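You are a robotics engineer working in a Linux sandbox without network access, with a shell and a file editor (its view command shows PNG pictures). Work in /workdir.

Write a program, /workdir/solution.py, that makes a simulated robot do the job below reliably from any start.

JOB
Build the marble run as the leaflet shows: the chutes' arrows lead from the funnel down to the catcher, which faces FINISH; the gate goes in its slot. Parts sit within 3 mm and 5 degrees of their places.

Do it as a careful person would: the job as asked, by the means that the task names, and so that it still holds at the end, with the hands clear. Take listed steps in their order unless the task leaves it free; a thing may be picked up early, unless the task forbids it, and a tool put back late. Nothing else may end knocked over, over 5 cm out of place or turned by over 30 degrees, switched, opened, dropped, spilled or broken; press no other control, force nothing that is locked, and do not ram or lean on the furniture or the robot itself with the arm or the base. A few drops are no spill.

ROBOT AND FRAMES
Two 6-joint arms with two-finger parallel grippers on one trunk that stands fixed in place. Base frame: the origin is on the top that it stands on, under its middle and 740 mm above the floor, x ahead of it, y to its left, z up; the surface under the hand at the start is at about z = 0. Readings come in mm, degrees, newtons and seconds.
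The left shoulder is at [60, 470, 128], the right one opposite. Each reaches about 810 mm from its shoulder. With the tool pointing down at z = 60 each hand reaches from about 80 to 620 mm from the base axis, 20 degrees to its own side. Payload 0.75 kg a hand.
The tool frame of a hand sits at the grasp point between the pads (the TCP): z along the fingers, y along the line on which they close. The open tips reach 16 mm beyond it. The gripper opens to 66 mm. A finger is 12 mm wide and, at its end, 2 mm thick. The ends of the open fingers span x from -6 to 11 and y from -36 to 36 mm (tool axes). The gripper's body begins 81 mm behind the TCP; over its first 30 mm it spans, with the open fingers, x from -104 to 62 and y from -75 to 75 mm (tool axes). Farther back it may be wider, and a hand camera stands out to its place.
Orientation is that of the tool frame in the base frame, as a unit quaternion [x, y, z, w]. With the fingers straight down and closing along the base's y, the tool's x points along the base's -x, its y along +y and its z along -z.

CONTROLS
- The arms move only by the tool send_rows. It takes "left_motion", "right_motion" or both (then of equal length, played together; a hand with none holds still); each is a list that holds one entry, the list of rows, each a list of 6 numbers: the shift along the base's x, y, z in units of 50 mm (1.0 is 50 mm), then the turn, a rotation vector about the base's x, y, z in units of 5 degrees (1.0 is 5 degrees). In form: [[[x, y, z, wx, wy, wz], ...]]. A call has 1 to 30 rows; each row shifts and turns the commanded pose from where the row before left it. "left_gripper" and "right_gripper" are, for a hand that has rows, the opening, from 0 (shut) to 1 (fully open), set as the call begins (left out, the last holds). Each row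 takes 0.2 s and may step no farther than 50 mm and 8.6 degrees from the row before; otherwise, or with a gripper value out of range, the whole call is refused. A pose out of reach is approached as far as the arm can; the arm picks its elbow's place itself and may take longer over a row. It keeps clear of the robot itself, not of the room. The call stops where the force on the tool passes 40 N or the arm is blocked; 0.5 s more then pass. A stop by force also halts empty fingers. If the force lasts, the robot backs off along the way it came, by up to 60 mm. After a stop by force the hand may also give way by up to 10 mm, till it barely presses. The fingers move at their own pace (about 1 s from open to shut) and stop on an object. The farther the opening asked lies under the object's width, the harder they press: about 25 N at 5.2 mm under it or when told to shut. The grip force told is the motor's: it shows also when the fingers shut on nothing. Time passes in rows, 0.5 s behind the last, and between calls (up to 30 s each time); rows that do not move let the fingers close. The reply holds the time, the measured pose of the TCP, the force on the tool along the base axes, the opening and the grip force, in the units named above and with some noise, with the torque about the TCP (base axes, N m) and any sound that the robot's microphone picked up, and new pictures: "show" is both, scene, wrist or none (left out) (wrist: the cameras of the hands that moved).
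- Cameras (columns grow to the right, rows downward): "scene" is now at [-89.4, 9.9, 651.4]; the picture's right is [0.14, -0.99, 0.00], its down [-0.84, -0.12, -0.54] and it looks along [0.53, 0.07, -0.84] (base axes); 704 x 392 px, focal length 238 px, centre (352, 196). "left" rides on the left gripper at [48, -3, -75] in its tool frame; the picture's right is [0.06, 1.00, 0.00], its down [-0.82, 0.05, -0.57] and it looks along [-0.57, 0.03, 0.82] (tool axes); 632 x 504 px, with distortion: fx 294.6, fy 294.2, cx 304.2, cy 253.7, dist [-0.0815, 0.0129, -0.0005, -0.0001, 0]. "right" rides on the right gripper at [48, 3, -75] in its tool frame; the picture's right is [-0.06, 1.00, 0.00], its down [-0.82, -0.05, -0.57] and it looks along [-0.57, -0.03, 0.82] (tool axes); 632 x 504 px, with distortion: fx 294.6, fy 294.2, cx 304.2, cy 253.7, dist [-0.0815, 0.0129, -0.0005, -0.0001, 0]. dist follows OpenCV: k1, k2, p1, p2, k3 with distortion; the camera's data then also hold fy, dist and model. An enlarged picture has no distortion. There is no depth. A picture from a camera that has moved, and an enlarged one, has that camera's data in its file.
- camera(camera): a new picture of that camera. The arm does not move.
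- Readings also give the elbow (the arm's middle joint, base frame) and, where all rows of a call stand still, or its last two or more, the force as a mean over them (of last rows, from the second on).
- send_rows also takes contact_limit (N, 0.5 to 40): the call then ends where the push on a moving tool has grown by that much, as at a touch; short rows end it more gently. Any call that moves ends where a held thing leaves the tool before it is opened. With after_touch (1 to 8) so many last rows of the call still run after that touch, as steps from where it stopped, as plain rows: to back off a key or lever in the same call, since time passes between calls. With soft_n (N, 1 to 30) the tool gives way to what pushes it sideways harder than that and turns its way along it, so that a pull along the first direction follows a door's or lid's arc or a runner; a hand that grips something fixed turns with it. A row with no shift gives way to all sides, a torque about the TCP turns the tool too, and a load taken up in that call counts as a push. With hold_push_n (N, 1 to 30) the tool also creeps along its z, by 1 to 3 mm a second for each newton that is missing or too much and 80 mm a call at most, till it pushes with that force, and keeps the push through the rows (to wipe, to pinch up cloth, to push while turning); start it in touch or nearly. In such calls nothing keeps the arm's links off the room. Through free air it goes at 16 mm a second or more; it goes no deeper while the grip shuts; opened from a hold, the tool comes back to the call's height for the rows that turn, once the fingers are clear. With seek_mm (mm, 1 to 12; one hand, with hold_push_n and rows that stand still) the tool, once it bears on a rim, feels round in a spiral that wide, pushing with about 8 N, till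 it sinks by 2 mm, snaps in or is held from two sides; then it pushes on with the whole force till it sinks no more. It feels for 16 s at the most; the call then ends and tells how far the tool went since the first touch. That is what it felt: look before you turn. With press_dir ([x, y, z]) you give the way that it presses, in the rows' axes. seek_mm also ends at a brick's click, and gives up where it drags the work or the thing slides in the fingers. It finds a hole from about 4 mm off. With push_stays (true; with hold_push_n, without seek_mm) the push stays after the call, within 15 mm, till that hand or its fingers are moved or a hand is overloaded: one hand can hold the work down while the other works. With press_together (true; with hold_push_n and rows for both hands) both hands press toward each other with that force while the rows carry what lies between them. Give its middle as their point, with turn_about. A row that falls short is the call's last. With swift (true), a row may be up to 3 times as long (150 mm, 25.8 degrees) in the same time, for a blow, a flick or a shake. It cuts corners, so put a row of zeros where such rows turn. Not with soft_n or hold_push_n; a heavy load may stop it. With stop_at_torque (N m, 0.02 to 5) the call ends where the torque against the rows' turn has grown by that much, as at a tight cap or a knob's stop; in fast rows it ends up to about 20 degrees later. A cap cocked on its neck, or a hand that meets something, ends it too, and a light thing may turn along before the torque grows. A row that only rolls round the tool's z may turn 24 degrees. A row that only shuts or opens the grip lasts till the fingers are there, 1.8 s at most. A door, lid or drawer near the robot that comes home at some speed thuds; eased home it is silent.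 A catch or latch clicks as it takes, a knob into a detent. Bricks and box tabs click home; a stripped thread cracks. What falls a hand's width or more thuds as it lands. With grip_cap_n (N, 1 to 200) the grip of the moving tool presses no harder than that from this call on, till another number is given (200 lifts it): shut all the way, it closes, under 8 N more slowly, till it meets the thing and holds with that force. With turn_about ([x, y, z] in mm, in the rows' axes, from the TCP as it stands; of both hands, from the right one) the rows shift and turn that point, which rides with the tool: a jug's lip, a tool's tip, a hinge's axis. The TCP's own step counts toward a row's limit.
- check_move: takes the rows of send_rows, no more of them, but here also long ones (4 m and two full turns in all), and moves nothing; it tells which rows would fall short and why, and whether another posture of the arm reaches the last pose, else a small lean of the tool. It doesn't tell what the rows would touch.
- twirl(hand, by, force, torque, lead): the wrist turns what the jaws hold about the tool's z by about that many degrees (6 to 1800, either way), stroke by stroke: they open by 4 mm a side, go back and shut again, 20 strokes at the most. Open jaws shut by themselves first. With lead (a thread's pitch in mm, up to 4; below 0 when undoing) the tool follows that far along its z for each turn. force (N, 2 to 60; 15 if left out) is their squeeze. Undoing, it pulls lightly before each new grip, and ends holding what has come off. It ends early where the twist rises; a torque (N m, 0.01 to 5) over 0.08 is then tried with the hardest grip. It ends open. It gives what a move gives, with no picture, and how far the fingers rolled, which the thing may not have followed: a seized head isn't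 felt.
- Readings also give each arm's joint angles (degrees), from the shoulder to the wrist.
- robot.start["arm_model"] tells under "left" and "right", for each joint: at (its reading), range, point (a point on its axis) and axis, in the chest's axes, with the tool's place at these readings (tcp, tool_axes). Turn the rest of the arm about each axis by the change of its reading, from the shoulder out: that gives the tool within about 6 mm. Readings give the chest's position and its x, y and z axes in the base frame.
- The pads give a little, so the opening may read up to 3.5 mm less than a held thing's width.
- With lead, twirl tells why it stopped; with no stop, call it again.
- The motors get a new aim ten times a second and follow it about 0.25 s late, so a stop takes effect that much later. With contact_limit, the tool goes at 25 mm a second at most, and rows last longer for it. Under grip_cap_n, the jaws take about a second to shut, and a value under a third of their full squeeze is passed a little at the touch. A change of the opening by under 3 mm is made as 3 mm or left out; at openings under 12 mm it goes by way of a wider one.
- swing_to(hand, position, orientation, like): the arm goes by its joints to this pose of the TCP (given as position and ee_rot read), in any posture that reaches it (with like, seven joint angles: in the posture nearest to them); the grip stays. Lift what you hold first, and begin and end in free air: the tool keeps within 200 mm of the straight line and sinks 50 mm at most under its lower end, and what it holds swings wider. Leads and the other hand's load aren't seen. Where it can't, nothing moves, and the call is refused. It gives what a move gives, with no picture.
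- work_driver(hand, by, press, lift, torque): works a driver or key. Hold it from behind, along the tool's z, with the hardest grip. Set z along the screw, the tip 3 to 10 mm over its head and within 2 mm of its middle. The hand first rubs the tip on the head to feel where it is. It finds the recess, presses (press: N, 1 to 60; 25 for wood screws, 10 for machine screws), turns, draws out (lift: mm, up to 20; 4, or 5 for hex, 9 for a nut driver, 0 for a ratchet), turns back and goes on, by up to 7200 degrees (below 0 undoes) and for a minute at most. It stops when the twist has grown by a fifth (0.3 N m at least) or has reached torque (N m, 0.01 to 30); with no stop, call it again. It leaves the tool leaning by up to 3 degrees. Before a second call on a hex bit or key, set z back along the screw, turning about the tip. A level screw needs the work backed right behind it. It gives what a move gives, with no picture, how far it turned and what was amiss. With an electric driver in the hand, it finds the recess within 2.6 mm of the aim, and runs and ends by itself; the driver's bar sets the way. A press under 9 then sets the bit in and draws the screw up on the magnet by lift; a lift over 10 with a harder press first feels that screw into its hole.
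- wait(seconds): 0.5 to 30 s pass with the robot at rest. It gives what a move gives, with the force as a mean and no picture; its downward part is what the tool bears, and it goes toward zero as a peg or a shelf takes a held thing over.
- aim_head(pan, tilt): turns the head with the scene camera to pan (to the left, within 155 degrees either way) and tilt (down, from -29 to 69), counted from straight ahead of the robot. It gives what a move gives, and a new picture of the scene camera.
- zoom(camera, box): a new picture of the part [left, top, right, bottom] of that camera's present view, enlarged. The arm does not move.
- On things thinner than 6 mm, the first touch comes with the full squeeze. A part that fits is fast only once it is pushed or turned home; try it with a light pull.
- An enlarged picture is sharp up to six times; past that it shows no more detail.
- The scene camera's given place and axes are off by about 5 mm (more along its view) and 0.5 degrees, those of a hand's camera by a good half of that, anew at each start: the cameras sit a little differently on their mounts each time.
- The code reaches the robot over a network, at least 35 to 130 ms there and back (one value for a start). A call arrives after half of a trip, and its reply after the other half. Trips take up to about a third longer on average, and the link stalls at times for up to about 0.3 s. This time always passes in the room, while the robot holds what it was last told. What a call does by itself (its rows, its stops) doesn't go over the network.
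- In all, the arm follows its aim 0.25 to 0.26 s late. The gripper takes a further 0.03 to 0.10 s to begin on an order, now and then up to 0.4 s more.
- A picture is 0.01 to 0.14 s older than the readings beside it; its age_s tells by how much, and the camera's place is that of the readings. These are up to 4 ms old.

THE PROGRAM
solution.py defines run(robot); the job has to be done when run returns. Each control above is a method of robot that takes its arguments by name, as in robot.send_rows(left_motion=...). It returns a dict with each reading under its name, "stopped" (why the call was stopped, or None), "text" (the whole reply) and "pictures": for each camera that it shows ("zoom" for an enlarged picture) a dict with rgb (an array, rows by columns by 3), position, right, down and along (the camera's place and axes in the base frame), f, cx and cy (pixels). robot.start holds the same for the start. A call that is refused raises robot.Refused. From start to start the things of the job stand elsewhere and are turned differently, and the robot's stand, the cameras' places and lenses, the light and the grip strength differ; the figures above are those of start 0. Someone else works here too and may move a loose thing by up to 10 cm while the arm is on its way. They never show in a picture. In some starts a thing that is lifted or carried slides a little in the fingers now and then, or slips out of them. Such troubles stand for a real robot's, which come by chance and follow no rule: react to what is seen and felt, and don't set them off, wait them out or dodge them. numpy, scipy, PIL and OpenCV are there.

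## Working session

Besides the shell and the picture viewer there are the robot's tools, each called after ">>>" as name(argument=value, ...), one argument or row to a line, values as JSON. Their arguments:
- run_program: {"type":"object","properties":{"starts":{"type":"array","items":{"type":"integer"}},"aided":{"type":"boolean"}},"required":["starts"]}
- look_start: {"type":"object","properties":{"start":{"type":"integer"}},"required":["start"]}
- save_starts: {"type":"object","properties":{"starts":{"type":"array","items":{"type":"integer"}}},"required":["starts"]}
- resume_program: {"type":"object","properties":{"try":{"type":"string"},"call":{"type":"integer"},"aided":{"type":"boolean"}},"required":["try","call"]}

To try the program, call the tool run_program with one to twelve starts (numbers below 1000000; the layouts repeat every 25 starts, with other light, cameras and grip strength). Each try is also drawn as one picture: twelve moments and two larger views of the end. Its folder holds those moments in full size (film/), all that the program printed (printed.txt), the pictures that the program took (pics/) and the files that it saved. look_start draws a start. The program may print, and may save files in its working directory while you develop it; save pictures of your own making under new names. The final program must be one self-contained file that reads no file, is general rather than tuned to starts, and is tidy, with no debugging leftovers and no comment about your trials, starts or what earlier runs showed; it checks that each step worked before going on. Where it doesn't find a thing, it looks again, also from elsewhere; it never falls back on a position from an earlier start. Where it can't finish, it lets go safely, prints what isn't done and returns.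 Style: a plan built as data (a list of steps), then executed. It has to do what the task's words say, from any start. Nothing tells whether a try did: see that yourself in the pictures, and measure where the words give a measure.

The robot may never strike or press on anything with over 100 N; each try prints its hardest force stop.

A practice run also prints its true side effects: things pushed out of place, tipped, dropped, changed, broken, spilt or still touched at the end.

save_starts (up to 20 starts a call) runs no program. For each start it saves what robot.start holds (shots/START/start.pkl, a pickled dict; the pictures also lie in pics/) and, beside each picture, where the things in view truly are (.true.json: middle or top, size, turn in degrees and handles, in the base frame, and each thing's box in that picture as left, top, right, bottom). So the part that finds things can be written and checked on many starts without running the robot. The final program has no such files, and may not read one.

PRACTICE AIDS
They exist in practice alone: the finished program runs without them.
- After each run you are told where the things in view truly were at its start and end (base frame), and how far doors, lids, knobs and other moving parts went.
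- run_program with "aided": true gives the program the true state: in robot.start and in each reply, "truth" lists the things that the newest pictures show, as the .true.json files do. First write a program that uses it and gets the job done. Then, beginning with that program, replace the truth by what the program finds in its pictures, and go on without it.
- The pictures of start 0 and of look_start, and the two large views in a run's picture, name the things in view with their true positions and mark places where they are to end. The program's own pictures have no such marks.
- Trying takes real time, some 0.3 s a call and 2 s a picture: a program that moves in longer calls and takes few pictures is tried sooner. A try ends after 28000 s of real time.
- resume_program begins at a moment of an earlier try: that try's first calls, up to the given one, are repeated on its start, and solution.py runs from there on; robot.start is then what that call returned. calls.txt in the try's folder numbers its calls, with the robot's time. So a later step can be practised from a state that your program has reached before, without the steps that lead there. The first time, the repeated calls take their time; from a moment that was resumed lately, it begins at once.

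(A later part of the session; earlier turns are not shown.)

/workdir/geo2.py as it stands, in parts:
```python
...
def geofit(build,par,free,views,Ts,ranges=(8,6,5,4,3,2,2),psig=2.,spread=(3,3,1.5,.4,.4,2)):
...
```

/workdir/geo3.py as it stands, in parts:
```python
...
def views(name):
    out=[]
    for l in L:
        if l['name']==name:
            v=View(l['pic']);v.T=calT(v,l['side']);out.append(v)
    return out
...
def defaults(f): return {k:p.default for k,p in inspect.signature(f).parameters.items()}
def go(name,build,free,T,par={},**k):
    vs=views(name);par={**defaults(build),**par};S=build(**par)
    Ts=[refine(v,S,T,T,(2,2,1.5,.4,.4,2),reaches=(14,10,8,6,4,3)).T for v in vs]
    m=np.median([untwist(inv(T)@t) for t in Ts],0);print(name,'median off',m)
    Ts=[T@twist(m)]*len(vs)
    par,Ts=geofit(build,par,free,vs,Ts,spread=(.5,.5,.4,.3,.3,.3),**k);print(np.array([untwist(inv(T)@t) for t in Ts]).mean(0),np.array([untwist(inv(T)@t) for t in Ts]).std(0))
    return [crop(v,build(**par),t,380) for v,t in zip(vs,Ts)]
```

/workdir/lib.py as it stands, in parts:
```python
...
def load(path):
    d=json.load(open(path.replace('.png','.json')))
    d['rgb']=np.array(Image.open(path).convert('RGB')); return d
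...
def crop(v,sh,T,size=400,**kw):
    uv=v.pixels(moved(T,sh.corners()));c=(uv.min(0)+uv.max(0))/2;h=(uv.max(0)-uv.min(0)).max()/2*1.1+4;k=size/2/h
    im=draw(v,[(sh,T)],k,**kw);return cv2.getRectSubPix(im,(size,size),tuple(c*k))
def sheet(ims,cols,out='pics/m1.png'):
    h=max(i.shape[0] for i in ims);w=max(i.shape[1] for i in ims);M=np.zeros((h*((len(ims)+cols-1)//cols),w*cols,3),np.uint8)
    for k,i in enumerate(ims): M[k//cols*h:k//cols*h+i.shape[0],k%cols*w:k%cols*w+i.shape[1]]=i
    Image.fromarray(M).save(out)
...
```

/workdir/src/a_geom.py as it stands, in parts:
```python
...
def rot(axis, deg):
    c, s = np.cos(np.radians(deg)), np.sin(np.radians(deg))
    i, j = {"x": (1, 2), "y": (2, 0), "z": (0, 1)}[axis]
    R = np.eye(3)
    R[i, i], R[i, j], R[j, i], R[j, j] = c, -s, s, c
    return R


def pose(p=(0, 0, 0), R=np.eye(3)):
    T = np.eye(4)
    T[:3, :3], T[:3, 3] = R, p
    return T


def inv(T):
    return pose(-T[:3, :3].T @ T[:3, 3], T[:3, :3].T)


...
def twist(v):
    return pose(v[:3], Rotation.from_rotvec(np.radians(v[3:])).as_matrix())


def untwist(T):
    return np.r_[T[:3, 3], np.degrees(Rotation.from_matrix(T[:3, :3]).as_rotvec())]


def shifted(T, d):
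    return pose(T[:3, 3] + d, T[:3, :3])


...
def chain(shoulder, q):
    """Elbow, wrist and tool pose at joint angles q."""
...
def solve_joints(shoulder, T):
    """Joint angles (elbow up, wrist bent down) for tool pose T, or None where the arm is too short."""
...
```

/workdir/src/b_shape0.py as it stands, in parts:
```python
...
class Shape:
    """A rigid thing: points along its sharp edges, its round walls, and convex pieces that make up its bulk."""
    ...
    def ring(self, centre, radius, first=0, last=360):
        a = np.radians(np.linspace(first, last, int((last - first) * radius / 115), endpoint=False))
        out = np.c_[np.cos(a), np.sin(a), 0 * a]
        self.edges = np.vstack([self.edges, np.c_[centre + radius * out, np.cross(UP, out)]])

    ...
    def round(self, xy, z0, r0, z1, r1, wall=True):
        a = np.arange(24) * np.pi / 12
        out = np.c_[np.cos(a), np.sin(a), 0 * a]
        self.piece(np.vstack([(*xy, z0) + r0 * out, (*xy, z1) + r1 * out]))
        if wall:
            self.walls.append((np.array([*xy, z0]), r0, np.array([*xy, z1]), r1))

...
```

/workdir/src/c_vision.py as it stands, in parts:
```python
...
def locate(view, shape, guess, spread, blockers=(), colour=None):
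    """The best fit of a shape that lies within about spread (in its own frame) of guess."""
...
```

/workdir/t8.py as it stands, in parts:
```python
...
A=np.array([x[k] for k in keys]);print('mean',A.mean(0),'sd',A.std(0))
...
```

```bash
cd /workdir && cat > t12.py <<'E'
from geo3 import *
T=pose((379,-375,7),rot('z',211)@rot('y',-90))@pose((0,0,-16.5))
ims=go('gate',gate,['hx','hy','z1','z2','bt','bw'],T,ranges=(16,14,12,10,8,6,5,4,4))
T=pose((235,564,0),rot('z',-159))@pose((-17,0,0))
ims+=go('catcher',catcher,['ri','zb','hw','hi','h','b','x1','x2'],T,ranges=(14,12,10,8,6,5,4,3,3))
sheet(ims,4)
E
python3 t12.py
```

```text
gate median off [-0.93  0.52  0.05 -0.06 -0.21  1.06]
{'hx': 6.22, 'hy': 10.61, 'z1': 19.05, 'z2': 33.24, 'bt': 0.0, 'bw': 10.69} good [0.71, 0.55, 0.52, 0.75, 0.72, 0.7, 0.84, 0.59]
[-0.83  1.25 -0.23  0.21 -0.17  0.79] [0.86 1.09 0.83 0.35 0.19 0.19]
catcher median off [ 1.44  0.24 -1.44  0.3  -0.18 -0.79]
{'ri': 16.39, 'zb': 8.55, 'hw': 9.62, 'hi': 9.63, 'h': 23.22, 'b': 6.12, 'x1': 53.33, 'x2': 50.79} good [0.89, 0.79, 0.79, 0.72, 0.85, 0.79, 0.93, 0.69]
[ 1.16  0.39 -1.41  0.37 -0.29 -0.92] [0.75 0.58 0.27 0.16 0.19 0.63]
```

View /workdir/pics/m1.png

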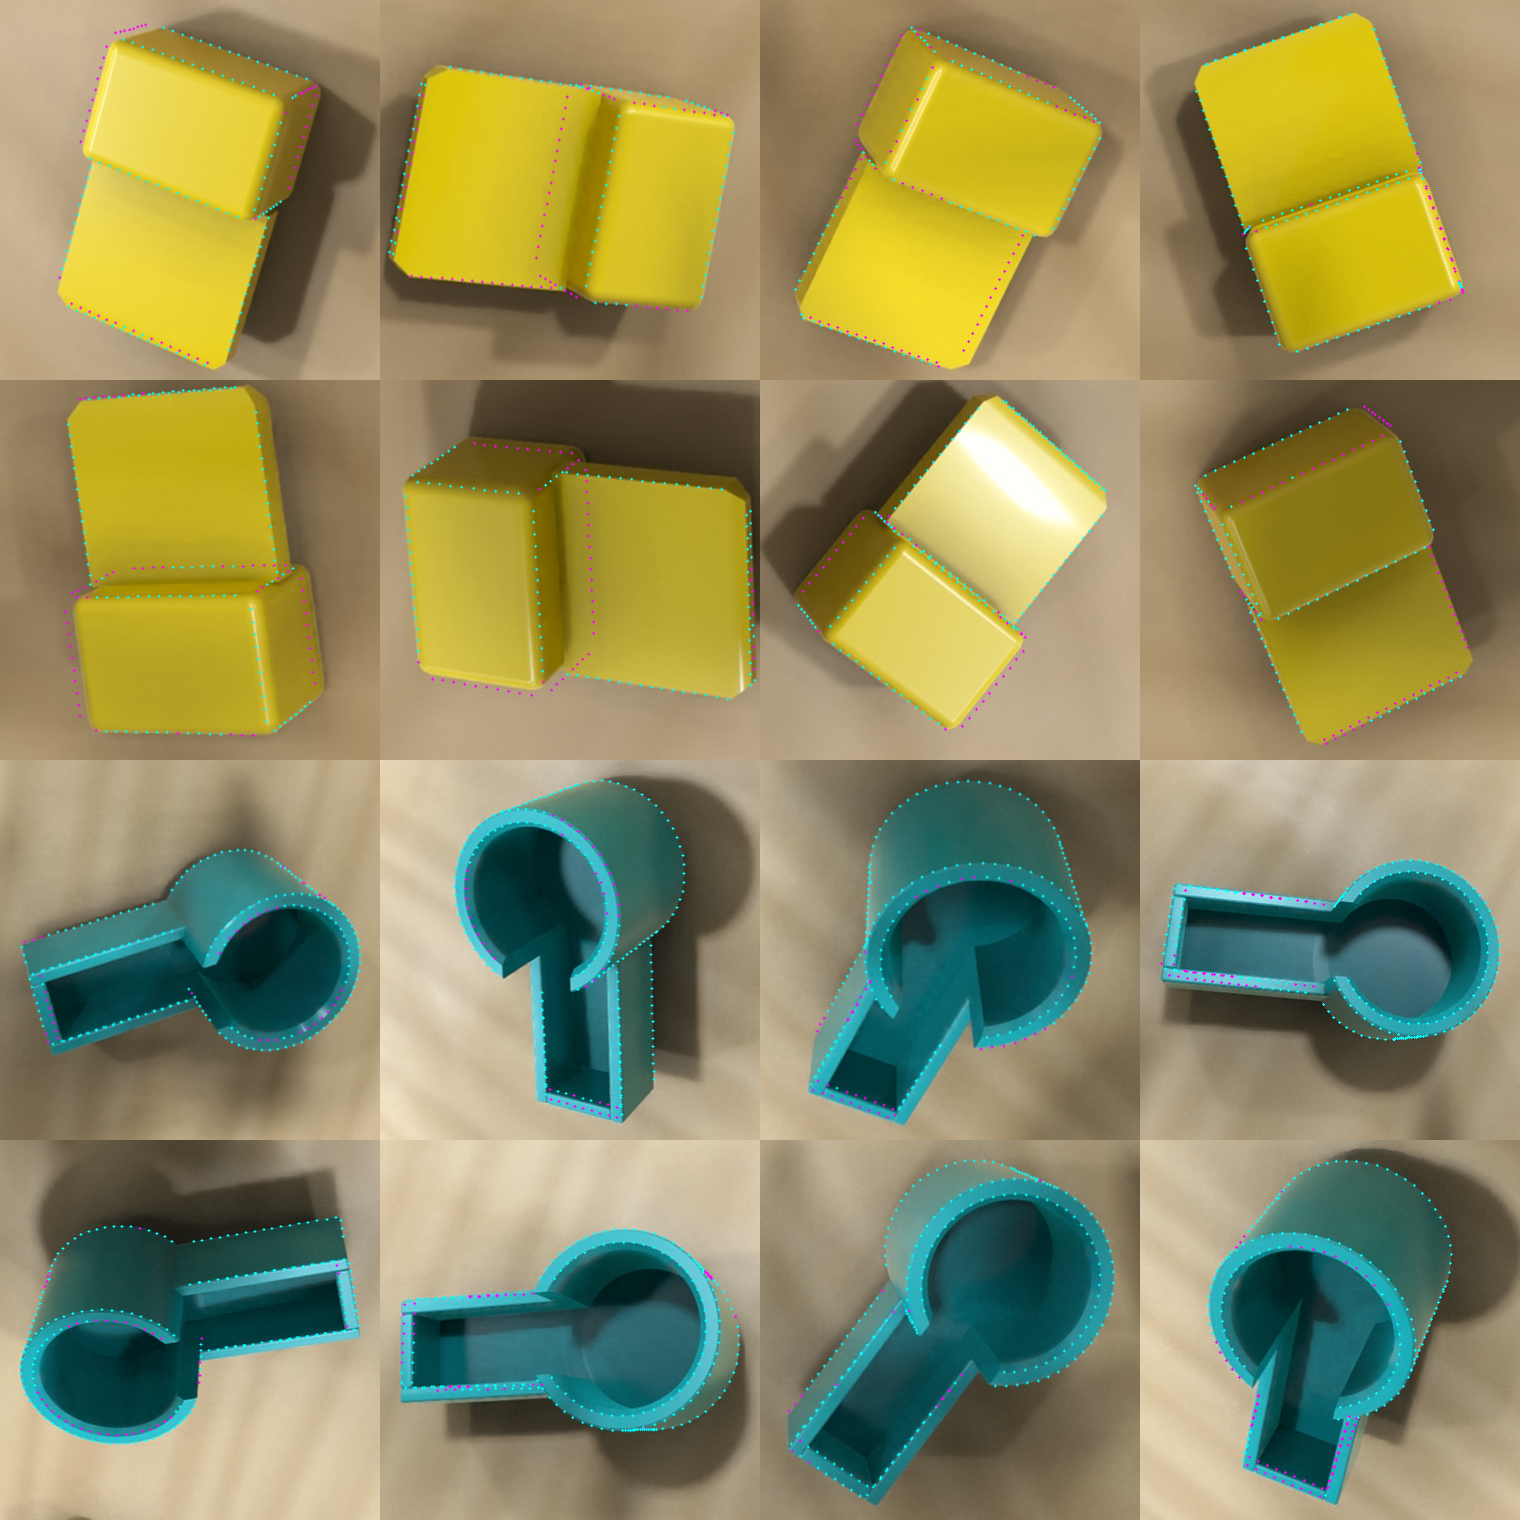

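```bash
cd /workdir && cat > t13.py <<'E'
from geo3 import *
ims=go('funnel',funnel,['ro','ri','z1','z0','r0'],pose((402,541,0)),ranges=(10,8,6,5,4,3,3),psig=1)
ims+=go('column',column,['ri','zb','ro'],pose((296,-256,0)),ranges=(10,8,6,5,4,3,3),psig=1)
sheet(ims,4)
ims=go('blue',chute,['ri','zb','hw','hi','h0','h1','b0','b1','a0','a1','a2','aw','ah'],pose((183,257,0),rot('z',167)),par=dict(green=False,hw=9.6,hi=7.2,a0=-41),ranges=(5,4,4,3,3,2,2),psig=1)
ims+=go('green',chute,['ri','zb','hw','hi','h0','h1','b0','b1','bx','bw','sw','sx'],pose((387,-142,0),rot('z',98)),par=dict(hw=9.6,hi=7.2,a0=-41,bw=12.5),ranges=(5,4,4,3,3,2,2),psig=1)
sheet(ims,4,'pics/m2.png')
E
python3 t13.py
```

```text
funnel median off [-0.76 -0.36 -1.54 -0.06 -0.03  0.  ]
{'ro': 28.41, 'ri': 25.44, 'z1': 19.77, 'z0': 8.0, 'r0': 19.0} good [0.97, 0.86, 0.78, 0.76, 0.84, 0.96, 0.76, 0.87]
[-0.49 -0.59 -1.51 -0.12  0.06  0.  ] [0.47 0.94 0.36 0.15 0.22 0.  ]
column median off [-0.14 -0.48 -0.66 -0.1  -0.2  -0.  ]
{'ri': 16.37, 'zb': 7.9, 'ro': 18.9} good [0.19, 0.79, 0.88, 0.39, 0.12, 0.15, 0.93, 0.25]
[ 0.02 -0.64 -0.72 -0.1  -0.21 -0.  ] [0.56 0.46 0.41 0.14 0.11 0.  ]
blue median off [ 1.26  0.71  0.47  0.12 -0.07  0.41]
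{'ri': 16.33, 'zb': 8.09, 'hw': 9.58, 'hi': 9.58, 'h0': 27.65, 'h1': 22.84, 'b0': 16.51, 'b1': 5.1, 'a0': -42.11, 'a1': -20.66, 'a2': -11.06, 'aw': 1.45, 'ah': 3.02} good [0.61, 0.8, 0.69, 0.9, 0.89, 0.71, 0.68, 0.79]
[1.04 0.52 0.48 0.1  0.01 0.39] [0.64 0.53 0.29 0.19 0.09 0.13]
green median off [-0.98 -0.55 -0.95 -0.11 -0.02 -0.09]
{'ri': 16.3, 'zb': 8.31, 'hw': 11.01, 'hi': 7.95, 'h0': 29.14, 'h1': 24.34, 'b0': 14.92, 'b1': 7.32, 'bx': 6.94, 'bw': 13.88, 'sw': 1.91, 'sx': -0.02} good [0.78, 0.94, 0.92, 0.91, 0.88, 0.92, 0.86, 0.92]
[-1.5  -0.2  -1.04 -0.09 -0.01 -0.01] [1.   1.07 0.67 0.17 0.09 0.09]
```

View /workdir/pics/m1.png

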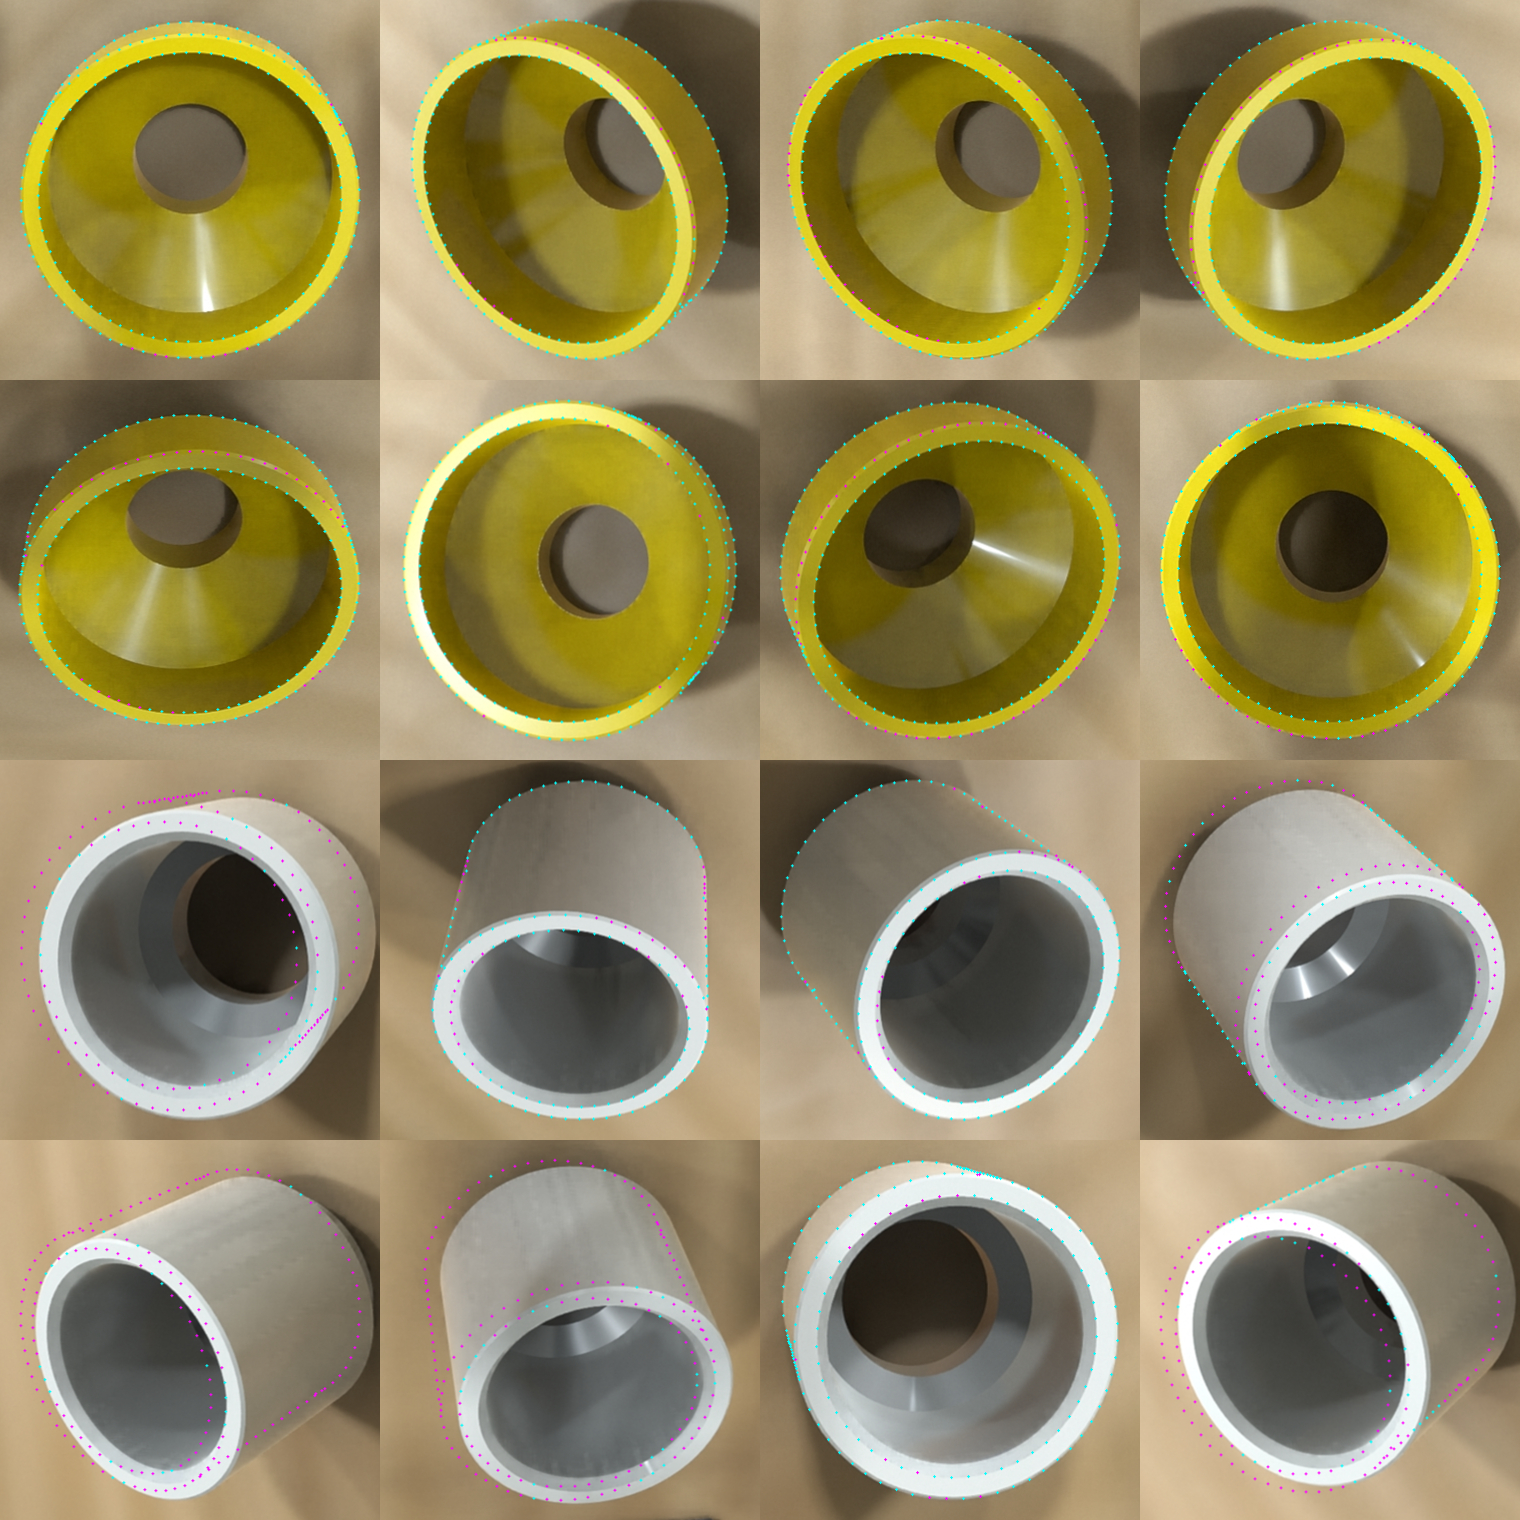

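View /workdir/pics/m2.png

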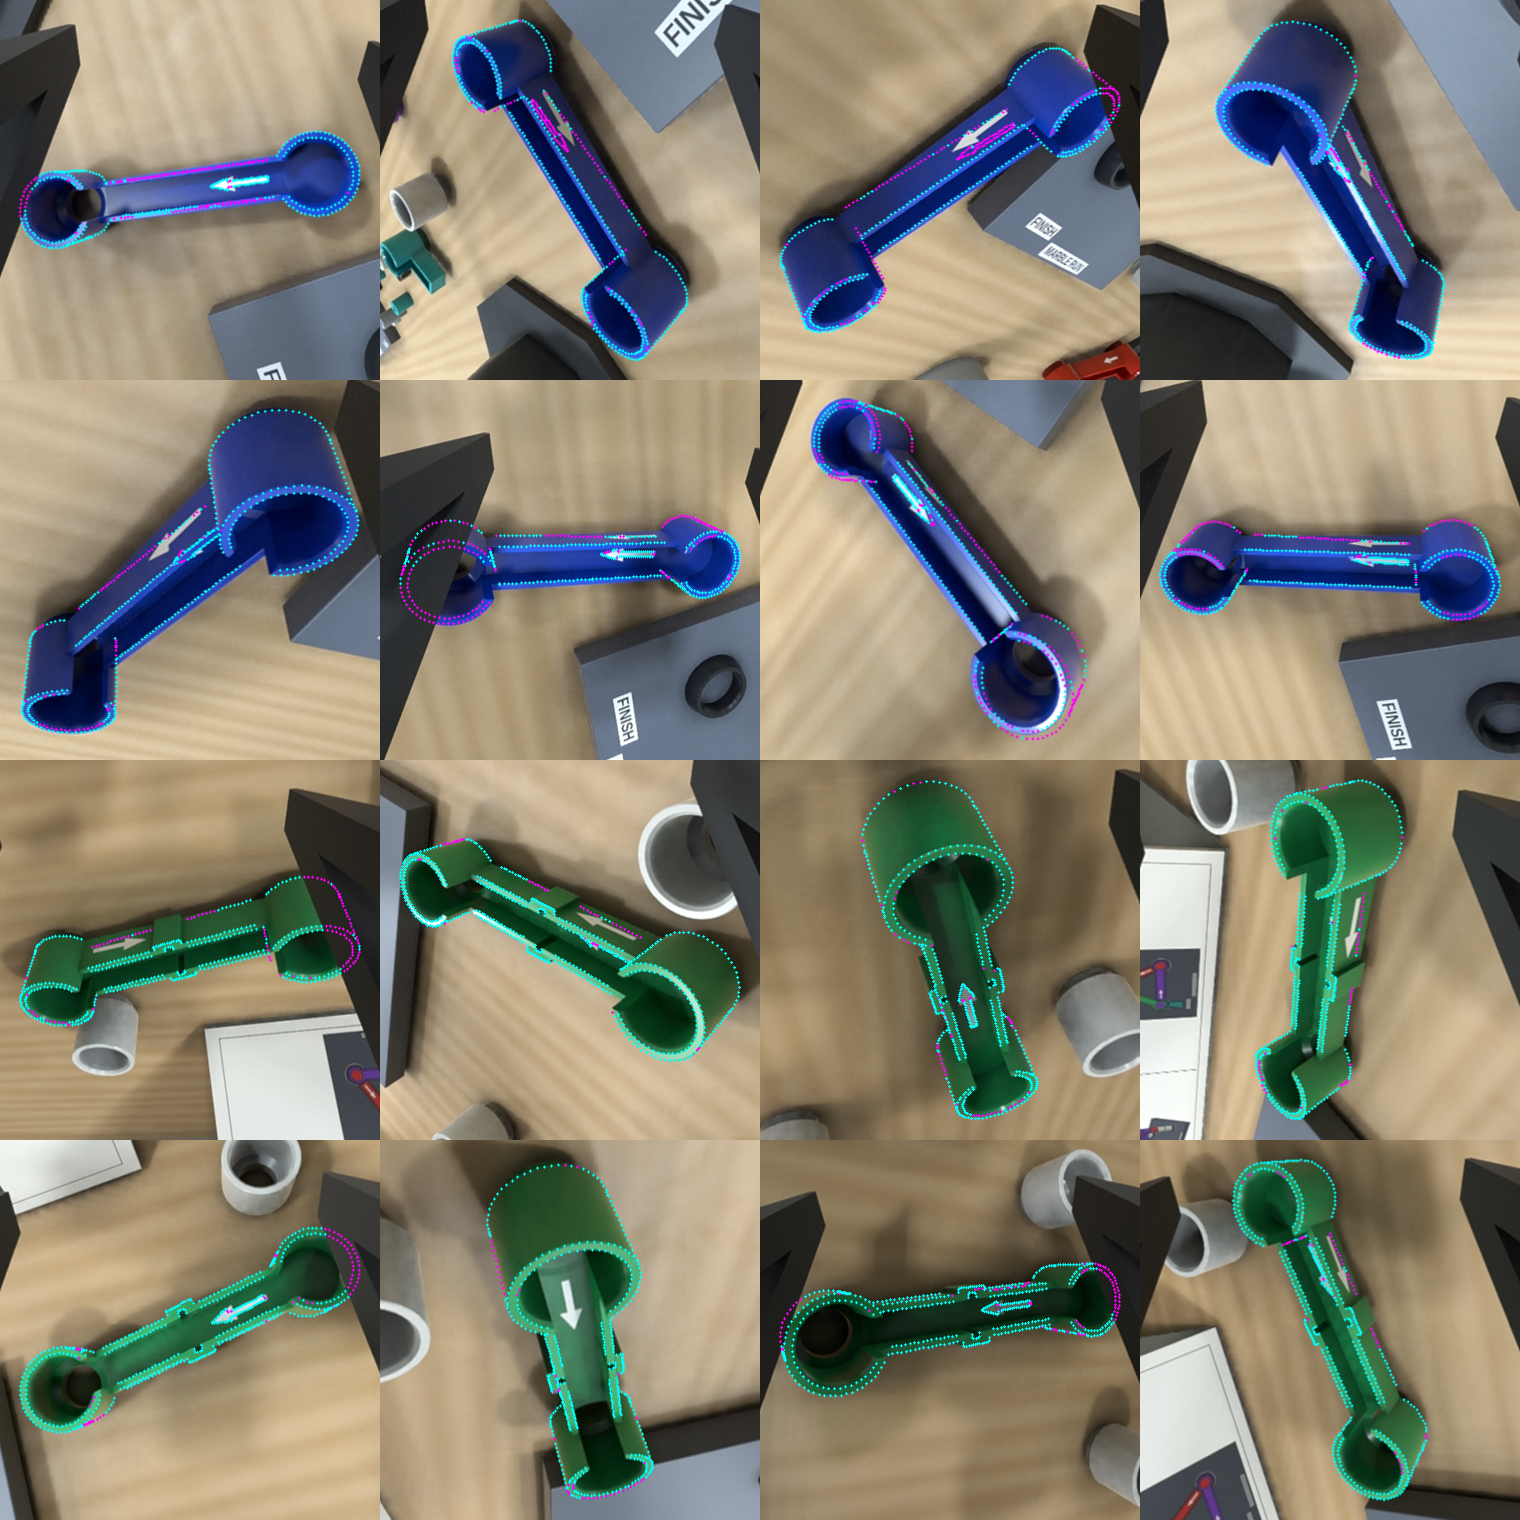

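```bash
cd /workdir && cat >> geo3.py <<'E'
def go(name,build,free,T,par={},**k):
    import time
    vs=views(name);par={**defaults(build),**par};S=build(**par);t=time.time()
    Ts=[locate(v,S,T,(2,2,1.,.3,.3,1.)).T for v in vs];print((time.time()-t)/len(vs))
    par,Ts=geofit(build,par,free,vs,Ts,spread=(1,1,1,.3,.3,.3),**k);print(np.array([untwist(inv(T)@t) for t in Ts]).mean(0),np.array([untwist(inv(T)@t) for t in Ts]).std(0))
    return [crop(v,build(**par),t,380) for v,t in zip(vs,Ts)]
def column(zb=8,ri=16.3,ro=19,rs=15,r2=15.2,z2=38.5):
    s=Shape();s.round((0,0),zb,ro,40,ro);s.round((0,0),1.5,rs,zb,rs);s.ring((0,0,40),ro);s.ring((0,0,40),ri);s.ring((0,0,zb),ro);s.pieces[0][0][:,3]+=0
    s.pieces=[];s.round((0,0),zb,ro,37,ro,wall=False);s.ring((0,0,z2),r2);return s
E
cat > t13.py <<'E'
from geo3 import *
ims=go('column',column,['ri','zb','ro','r2','z2'],pose((296,-256,0)),ranges=(5,4,4,3,3,3),psig=1)[:4]
T=pose((379,-375,7),rot('z',211)@rot('y',-90))@pose((0,0,-16.5))
ims+=go('gate',gate,['hx','hy','z1','z2','bw','bt'],T,par=dict(bt=1.5,r=1.2,bw=10.3),ranges=(6,5,5,4,4),psig=.5)
T=pose((235,564,0),rot('z',-159))@pose((-17,0,0))
ims+=go('catcher',catcher,['ri','zb','hw','hi','h','b','x1','x2'],T,par=dict(hw=11,hi=8,h=23.5,b=8,x1=53.3,x2=50.5),ranges=(5,4,3,3,3),psig=1)[:4]
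go('blue',chute,['ri','zb','hw','hi','h0','h1','b0','b1','a0','a1','a2','aw','ah'],pose((183,257,0),rot('z',167)),par=dict(green=False,hw=11,hi=8,a0=-42,h0=29,h1=24,b0=14,b1=8),ranges=(3,3,2,2,2),psig=1)
go('green',chute,['ri','zb','hw','hi','h0','h1','b0','b1','bx','bw','sw','sx','a0','a1','a2','aw','ah','fl'],pose((387,-142,0),rot('z',98)),par=dict(hw=11,hi=8,a0=-42,h0=29,h1=24,b0=14,b1=8,bx=7,bw=14),ranges=(3,3,2,2,2),psig=1)
sheet(ims,4)
E
python3 t13.py
```

```text
0.15358078479766846
{'ri': 16.43, 'zb': 8.69, 'ro': 19.01, 'r2': 15.1, 'z2': 38.85} good [0.91, 0.83, 0.77, 0.84, 0.78, 0.86, 0.93, 0.89]
[ 1.32 -1.12 -0.85 -0.   -0.15 -0.  ] [1.24 0.66 0.58 0.25 0.2  0.03]
0.11631268262863159
{'hx': 7.0, 'hy': 10.5, 'z1': 19.0, 'z2': 33.0, 'bw': 10.31, 'bt': 1.62} good [0.8, 0.85, 0.8, 1.0, 1.0, 0.8, 1.0, 0.78]
[2.84 1.56 0.11 0.31 0.02 0.15] [0.8  1.82 1.29 0.05 0.07 0.39]
0.14245569705963135
{'ri': 16.39, 'zb': 8.51, 'hw': 10.93, 'hi': 8.12, 'h': 24.51, 'b': 7.72, 'x1': 53.13, 'x2': 50.42} good [0.89, 0.93, 0.94, 0.92, 0.81, 0.97, 0.99, 0.94]
[ 1.15  0.42 -1.41  0.34 -0.27  0.11] [0.73 0.62 0.28 0.14 0.22 0.46]
0.1663864552974701
{'ri': 16.33, 'zb': 8.21, 'hw': 10.97, 'hi': 7.97, 'h0': 29.17, 'h1': 24.23, 'b0': 14.91, 'b1': 7.03, 'a0': -42.0, 'a1': -21.11, 'a2': -11.25, 'aw': 1.41, 'ah': 3.17} good [0.95, 0.91, 0.8, 0.91, 0.9, 0.85, 0.94, 0.94]
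[0.7  0.61 0.47 0.15 0.01 0.43] [0.91 0.72 0.27 0.08 0.16 0.1 ]
0.15539953112602234
{'ri': 16.3, 'zb': 8.36, 'hw': 11.0, 'hi': 7.96, 'h0': 29.19, 'h1': 24.4, 'b0': 9.23, 'b1': 8.11, 'bx': 6.93, 'bw': 13.87, 'sw': 1.9, 'sx': 0.03, 'a0': -42.16, 'a1': -20.8, 'a2': -10.89, 'aw': 1.48, 'ah': 3.14, 'fl': 6.79} good [0.81, 0.95, 0.91, 0.94, 0.89, 0.92, 0.86, 0.95]
[-1.54 -0.14 -0.97  0.    0.04  0.01] [1.07 1.13 0.76 0.19 0.12 0.1 ]
```

View /workdir/pics/m1.png

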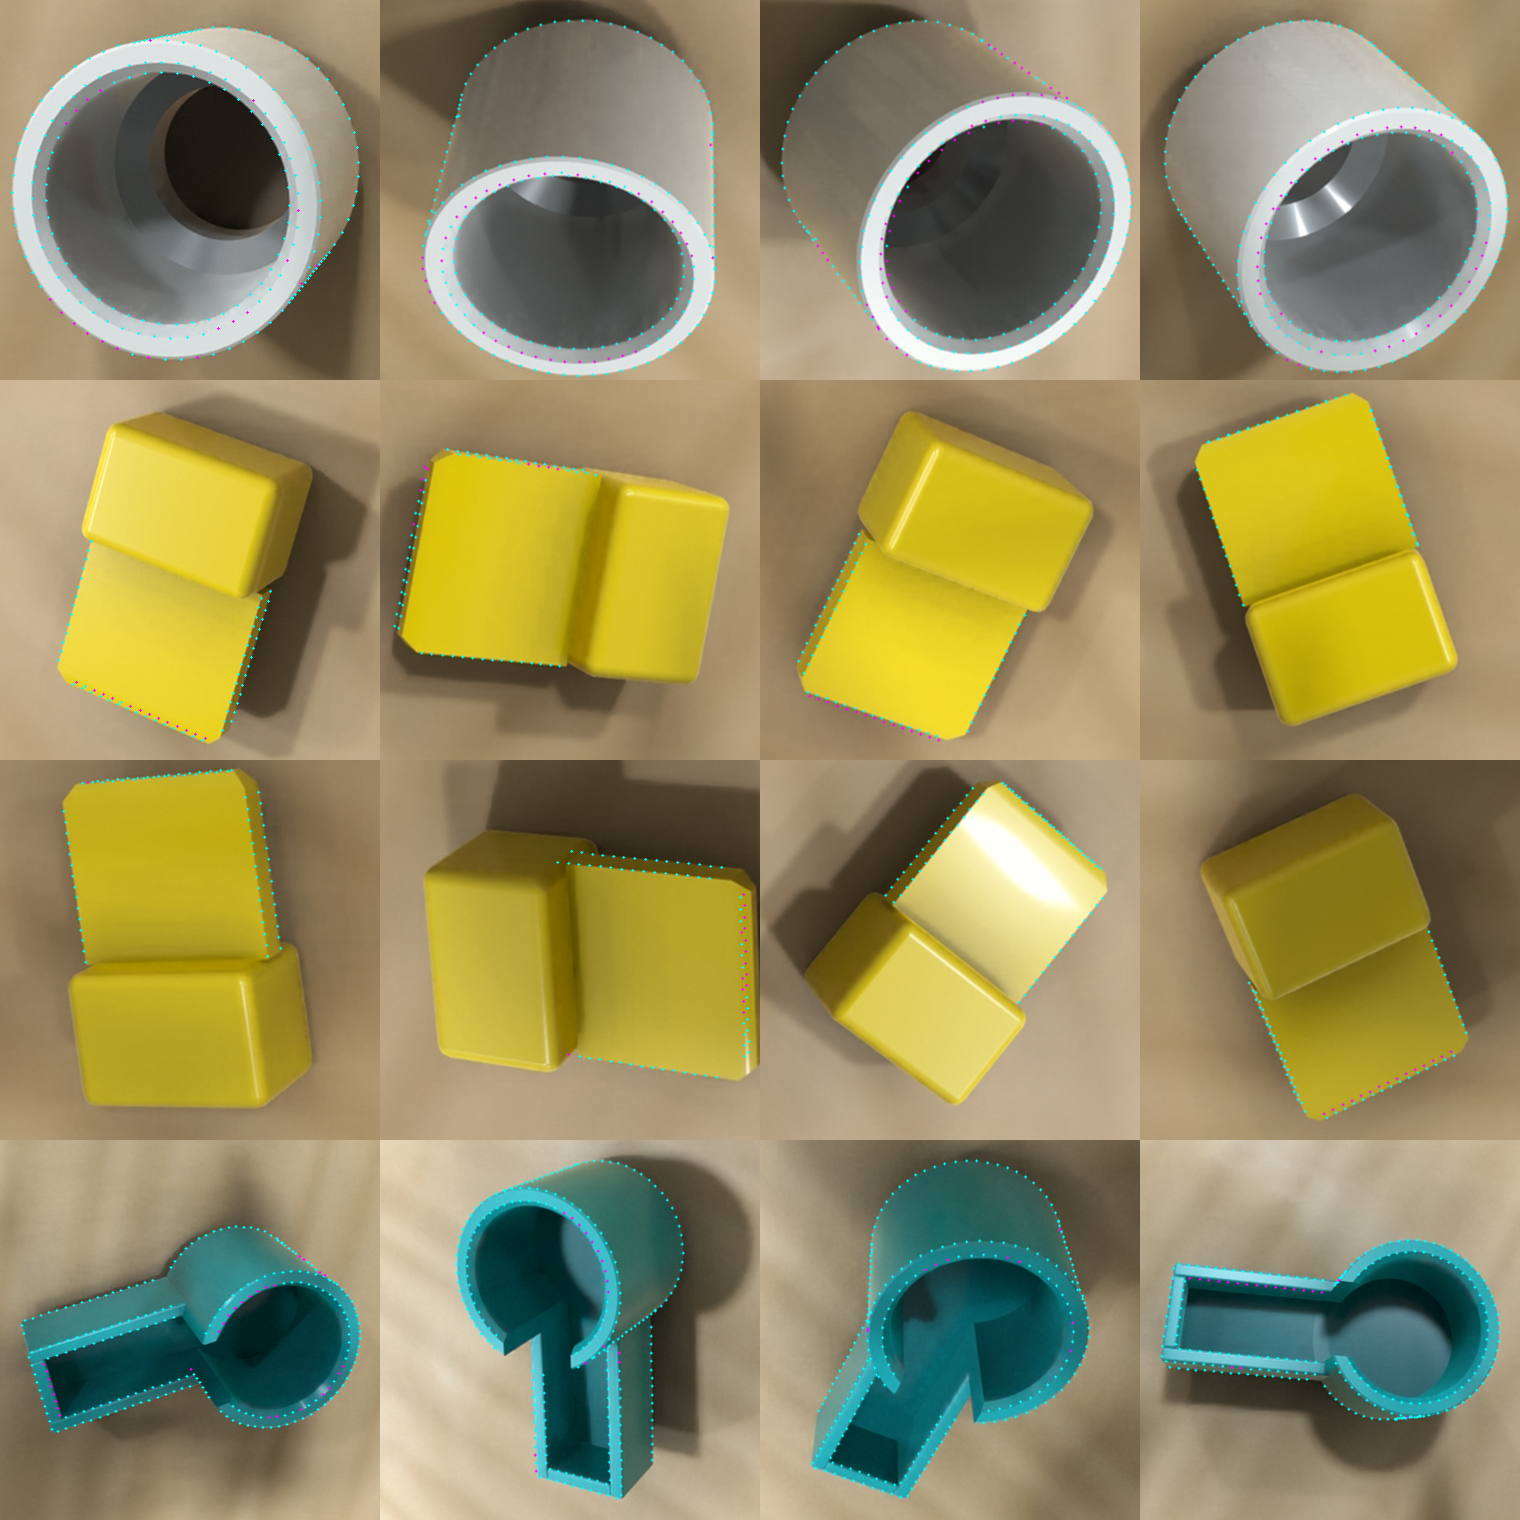

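```bash
cd /workdir
cat t8.py; python3 - <<'E'
from lib import *
for s in (14,4,3):
    L=pickle.load(open(f'runs/009_start{s}/log.pkl','rb'))
    for side in ('left','right'):
        l=[x for x in L if x.get('side')==side and x['qc'] is not None and not x['r']['stopped'] and not any('reach' in k for k in x['r'])]
        q=np.array([x['q'] for x in l]);off=np.array([x['qc']-x['q'] for x in l]);d=np.array([x['q']-x['q0'] for x in l])
        out=[]
        for j in range(6):
            ok=abs(d[:,j])>1.5
            sh=np.array([0,0,0.]);F=[]
            for qq in q:
                e,w,T=chain(sh,qq);u=rot('z',qq[0])[:,0];F.append([T[:3,3]@u/500,(T[:3,3]-e)@u/300])
            F=np.array(F);A=np.c_[np.ones(len(q)),np.sign(d[:,j])]
            if j in(1,2): A=np.c_[A,F[:,j-1]-1,np.sign(d[:,j])*(F[:,j-1]-1)]
            c=np.linalg.lstsq(A[ok],off[ok,j],rcond=None)[0];out.append(f"{np.round(c,2)}~{(off[ok,j]-A[ok]@c).std():.2f}")
        print(s,side,*out)
r=L[5]['r'];print({k:v for k,v in r.items() if k not in('pictures','text','truth')})
E
ls runs/009_start3/pics | grep zoom | grep png
```

```text
import pickle
from geo import *
import geo
def fingers(gap,xb0=-1,xb1=-13,zt=16,xf0=9.,yo0=2.,xf1=22,yo1=25,yb1=0):
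    s=Shape()
    for sg in (-1,1):
        g=gap/2
        s.line((xb0,sg*g,zt-1),(xb1,sg*(g+yb1),-48),1.53,'back');s.line((xb0+1,sg*g,zt),(xf0-1,sg*g,zt),.71,'tip')
        s.line((xf0,sg*(g+yo0),zt-1),(xf1,sg*(g+yo1),-22),1.57,'top')
    return s
data=[]
def add(r,h,key):
    v=View(r['pictures'][h]);X=inv(pose(r[h+'_position'],Rot.from_quat(r[h+'_ee_rot']).as_matrix()))@v.T;data.append([v,X,r[h+'_finger_gap'],key])
for s in (14,4,3):
    for e in pickle.load(open(f'runs/009_start{s}/log.pkl','rb')):
        if e.get('tag')=='grip' and e['r'][e['side']+'_finger_gap']>10: add(e['r'],e['side'],(s,e['side']))
for s in range(25):
    r=pickle.load(open(f'shots/{s}/start.pkl','rb'))
    if 'pictures' not in r: r['pictures']={h:r[h] for h in ('left','right')}
    for h in ('left','right'): add(r,h,(s,h))
keys=sorted({d[3] for d in data});x={k:np.zeros(6) for k in keys}
par=dict(xb0=-1,xb1=-13,zt=16,xf0=9.,yo0=2.,xf1=22,yo1=25,yb1=0);free=list(par)
def dark(v,uv,n,L):
    s,g=profile(v,uv,n,L);return s,g
sig=np.array([3,3,3,.3,.3,.3])
for L in (25,20,15,10,6,4,3,2,2):
    N=6*len(keys)+len(free);H=np.zeros((N,N));b=np.zeros(N);G=[]
    for v,X,gap,k in data:
        T=inv(X@twist(x[k]));S=fingers(gap,**par);P,D=np.array(S.P),np.array(S.D);uv,n=normals(v,T,P,D)
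        tag=np.array(S.tag);sgn=np.sign(P[:,1])
        inward=np.where((tag=='top')[:,None],[[0,1.]],np.c_[sgn,0*sgn]);n*=np.sign((n*inward).sum(1))[:,None]
        s,g=profile(v,uv,n,L);m=-g.mean(2)*np.exp(-.5*(s/L)**2)
        X_=(uv[:,None]+(s[None,:,None]+3)*n[:,None]).astype(np.float32);ins=cv2.remap(v.img,X_[...,0],X_[...,1],cv2.INTER_LINEAR).max(2)
        m=m*(ins<165);j=np.clip(m.argmax(1),1,len(s)-2);i=np.arange(len(j));a_,b_,c_=m[i,j-1],m[i,j],m[i,j+1]
        off=s[j]+.5*np.clip(.5*(a_-c_)/np.minimum(a_-2*b_+c_,-1e-6),-1,1)
        J=np.zeros((len(P),N));ki=keys.index(k)
        for i,e in enumerate(np.eye(6)): J[:,6*ki+i]=((v.pix(app(inv(X@twist(x[k]+e*.01)),P))-uv)*n).sum(1)/.01
        for i,f in enumerate(free):
            P2=np.array(fingers(gap,**{**par,f:par[f]+1e-4}).P)
            if len(P2)==len(P):J[:,6*len(keys)+i]=((v.pix(app(T,P2))-uv)*n).sum(1)/1e-4
        w=(b_>3)/(1+(off/max(.7,L/2.5))**2)**2*.2;H+=(J.T*w)@J;b+=(J.T*w)@off;G.append((abs(off)<1).mean())
    for i,k in enumerate(keys): H[6*i:6*i+6,6*i:6*i+6]+=np.diag(1/sig**2);b[6*i:6*i+6]-=x[k]/sig**2
    H[-len(free):,-len(free):]+=np.eye(len(free))*.3
    d=np.linalg.solve(H,b)
    for i,k in enumerate(keys): x[k]=x[k]+d[6*i:6*i+6]
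    for i,f in enumerate(free): par[f]+=d[6*len(keys)+i]
    print(L,round(np.mean(G),2),round(np.min(G),2),{k:round(float(v),2) for k,v in par.items()})
A=np.array([x[k] for k in keys]);print('mean',A.mean(0),'sd',A.std(0))
for k in [(s,h) for s in (14,4,3) for h in ('left','right')]:
    X=[d[1] for d in data if d[3]==k][0];print(k,x[k],untwist(X@twist(x[k])))
for h in ('left','right'):
    B=np.array([untwist([d[1] for d in data if d[3]==k][0]@twist(x[k])) for k in keys if k[1]==h]);print(h,B.mean(0),B.std(0))
14 left [0.04 0.15]~0.32 [-0.89  0.71 -1.25  0.21]~0.34 [-0.    0.39 -0.91  0.45]~0.54 [0.33 0.32]~0.72 [-0.23  0.09]~0.67 [-0.14 -0.1 ]~0.60
14 right [-0.09  0.17]~0.29 [-0.86  1.07 -2.47 -0.61]~0.34 [ 0.07  0.73  0.15 -1.29]~0.58 [0.25 0.38]~0.87 [-0.23  0.19]~0.73 [-0.21 -0.19]~0.75
4 left [-0.26  0.11]~0.60 [-0.67  0.82 -0.51 -0.18]~0.78 [ 1.97  0.49 -5.17 -1.86]~1.41 [0.49 0.29]~1.23 [-1.16 -0.23]~1.41 [-0.39  0.09]~1.05
4 right [0.18 0.13]~0.49 [-0.47  1.09 -0.87  0.64]~0.39 [-0.08  0.74 -0.34 -0.24]~0.67 [-0.08  0.34]~0.87 [-0.44  0.5 ]~0.80 [0.17 0.03]~0.84
3 left [-0.17  0.04]~0.45 [-0.55  1.18 -0.54  1.13]~0.45 [ 0.49  0.91 -2.46 -2.42]~0.95 [0.55 0.27]~1.11 [-0.34  0.26]~1.04 [-0.68 -0.43]~0.77
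3 right [0.33 0.08]~0.54 [-0.35  0.52 -0.31 -0.7 ]~0.44 [ 0.63  0.64  0.45 -1.04]~0.66 [-0.64  0.19]~0.84 [-1.37  0.25]~1.05 [0.59 0.01]~0.77
{'stopped': None, 'clock': 18.3, 'left_position': [128.3, 259.8, 326.4], 'left_ee_rot': [0.584, 0.807, -0.052, 0.066], 'left_contact_force': [1.8, -2.6, 3.9], 'left_mean force': [1.18, -3.05, 4.32], 'left_wrist_torque': [0.02, 0.04, -0.03], 'left_finger_gap': 66.0, 'left_grip_force': 0.0, 'left_joint angles': [71.7, -29.1, 0.0, 98.8, 0.4, 100.7, 0.1], 'left_elbow': [30.8, 559.0, 418.9], 'right_position': [168.3, -658.1, 331.5], 'right_ee_rot': [0.498, 0.862, -0.036, 0.084], 'right_contact_force': [2.6, -2.8, 3.6], 'right_mean force': [2.69, -2.92, 4.11], 'right_wrist_torque': [0.14, 0.1, -0.01], 'right_finger_gap': 66.0, 'right_grip_force': 0.1, 'right_joint angles': [-61.4, -29.9, 0.0, 98.4, 1.5, 101.2, -1.1], 'right_elbow': [13.0, -383.9, 417.9], "left joints allow a turn about the tool's z of": [170.0, -170.0], 'chest position': [-0.1, -0.2, 128.0], 'chest axes': [[1.0, 0.0, 0.0], [0.0, 1.0, 0.0], [0.0, 0.0, 1.0]], 'head pan, tilt': [-0.1, 58.1]}
052_zoom.png
054_zoom.png
```

```bash
cd /workdir && cat > t14.py <<'E'
from lib import *
for s in (14,4,3):
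    L=pickle.load(open(f'runs/009_start{s}/log.pkl','rb'))
    for side in ('left','right'):
        sh=np.array([60,470 if side=='left' else -470,128.])
        l=[x for x in L if x.get('side')==side]
        bad=[i for i,x in enumerate(l) if x['qc'] is None or x['r']['stopped'] or any('reach' in k for k in x['r'])]
        l=l[(max(bad)+1 if bad else 0):]
        q=np.array([x['q'] for x in l]);d=np.array([x['q']-x['q0'] for x in l]);Tc=[chain(sh,x['qc'])[2] for x in l]
        F=[]
        for qq in q:
            e,w,T=chain(np.zeros(3),qq);u=rot('z',qq[0])[:,0];F.append([T[:3,3]@u/500-1,(T[:3,3]-e)@u/300-1])
        F=np.array(F)
        def res(p,show=False):
            off=np.array([solve_joints(sh,shifted(T,p[:3])@twist(np.r_[0,0,0,p[3:]])) for T in Tc])-q;R=[];out=[]
            for j in range(6):
                ok=abs(d[:,j])>2;A=np.c_[np.ones(len(q)),np.sign(d[:,j])]
                if j in(1,2): A=np.c_[A,F[:,j-1]]
                if j in(0,3,5): A=A[:,1:]
                c=np.linalg.lstsq(A[ok],off[ok,j],rcond=None)[0];R.append(off[ok,j]-A[ok]@c);out.append(f"{np.round(c,2)}~{R[-1].std():.2f}")
            if show: print(s,side,bad,len(l),np.round(p,1),*out)
            return np.concatenate(R)
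        p=least_squares(res,np.zeros(6),loss='soft_l1',f_scale=.2).x;res(p,True)
E
python3 t14.py; python3 - <<'E'
from lib import *
ims=[load(f'runs/009_start{s}/pics/{i:03d}_zoom.png')['rgb'] for s in (3,) for i in (52,54)]
sheet(ims,2)
E
```

```text
14 left [] 34 [-0.8 -0.4  4.3  0.3 -0.8 -0.2] [0.19]~0.14 [-1.33  0.81 -1.54]~0.20 [-0.36  0.52 -0.64]~0.22 [0.2]~0.18 [0.01 0.22]~0.24 [0.18]~0.29
14 right [] 32 [ 0.2  0.1  6.2 -0.1 -0.9  0.1] [0.14]~0.11 [-1.27  1.08 -2.32]~0.13 [-0.55  0.43  0.11]~0.23 [0.23]~0.17 [0.13 0.27]~0.24 [0.08]~0.18
4 left [] 33 [-0.8  0.7 14.5  1.4 -0.5 -0.1] [0.17]~0.11 [-1.21  1.19 -2.57]~0.15 [-1.12  0.42  1.83]~0.25 [0.14]~0.17 [0.4  0.23]~0.22 [0.2]~0.16
4 right [] 32 [-0.7 -1.3  7.  -0.7 -0.8  0. ] [0.16]~0.10 [-1.35  0.96 -2.4 ]~0.17 [-0.56  0.5   0.14]~0.31 [0.17]~0.21 [0.14 0.22]~0.25 [0.2]~0.24
3 left [] 34 [-1.1  0.8  9.   0.7 -1.   0. ] [0.13]~0.09 [-1.35  1.16 -2.55]~0.17 [-0.66  0.36  0.75]~0.27 [0.12]~0.16 [0.18 0.22]~0.21 [0.25]~0.17
3 right [] 32 [-0.8 -1.3  7.1 -0.9 -0.6  0.1] [0.16]~0.13 [-1.27  0.8  -1.76]~0.13 [-0.19  0.5  -0.18]~0.15 [0.16]~0.14 [-0.18  0.24]~0.17 [0.2]~0.21
```

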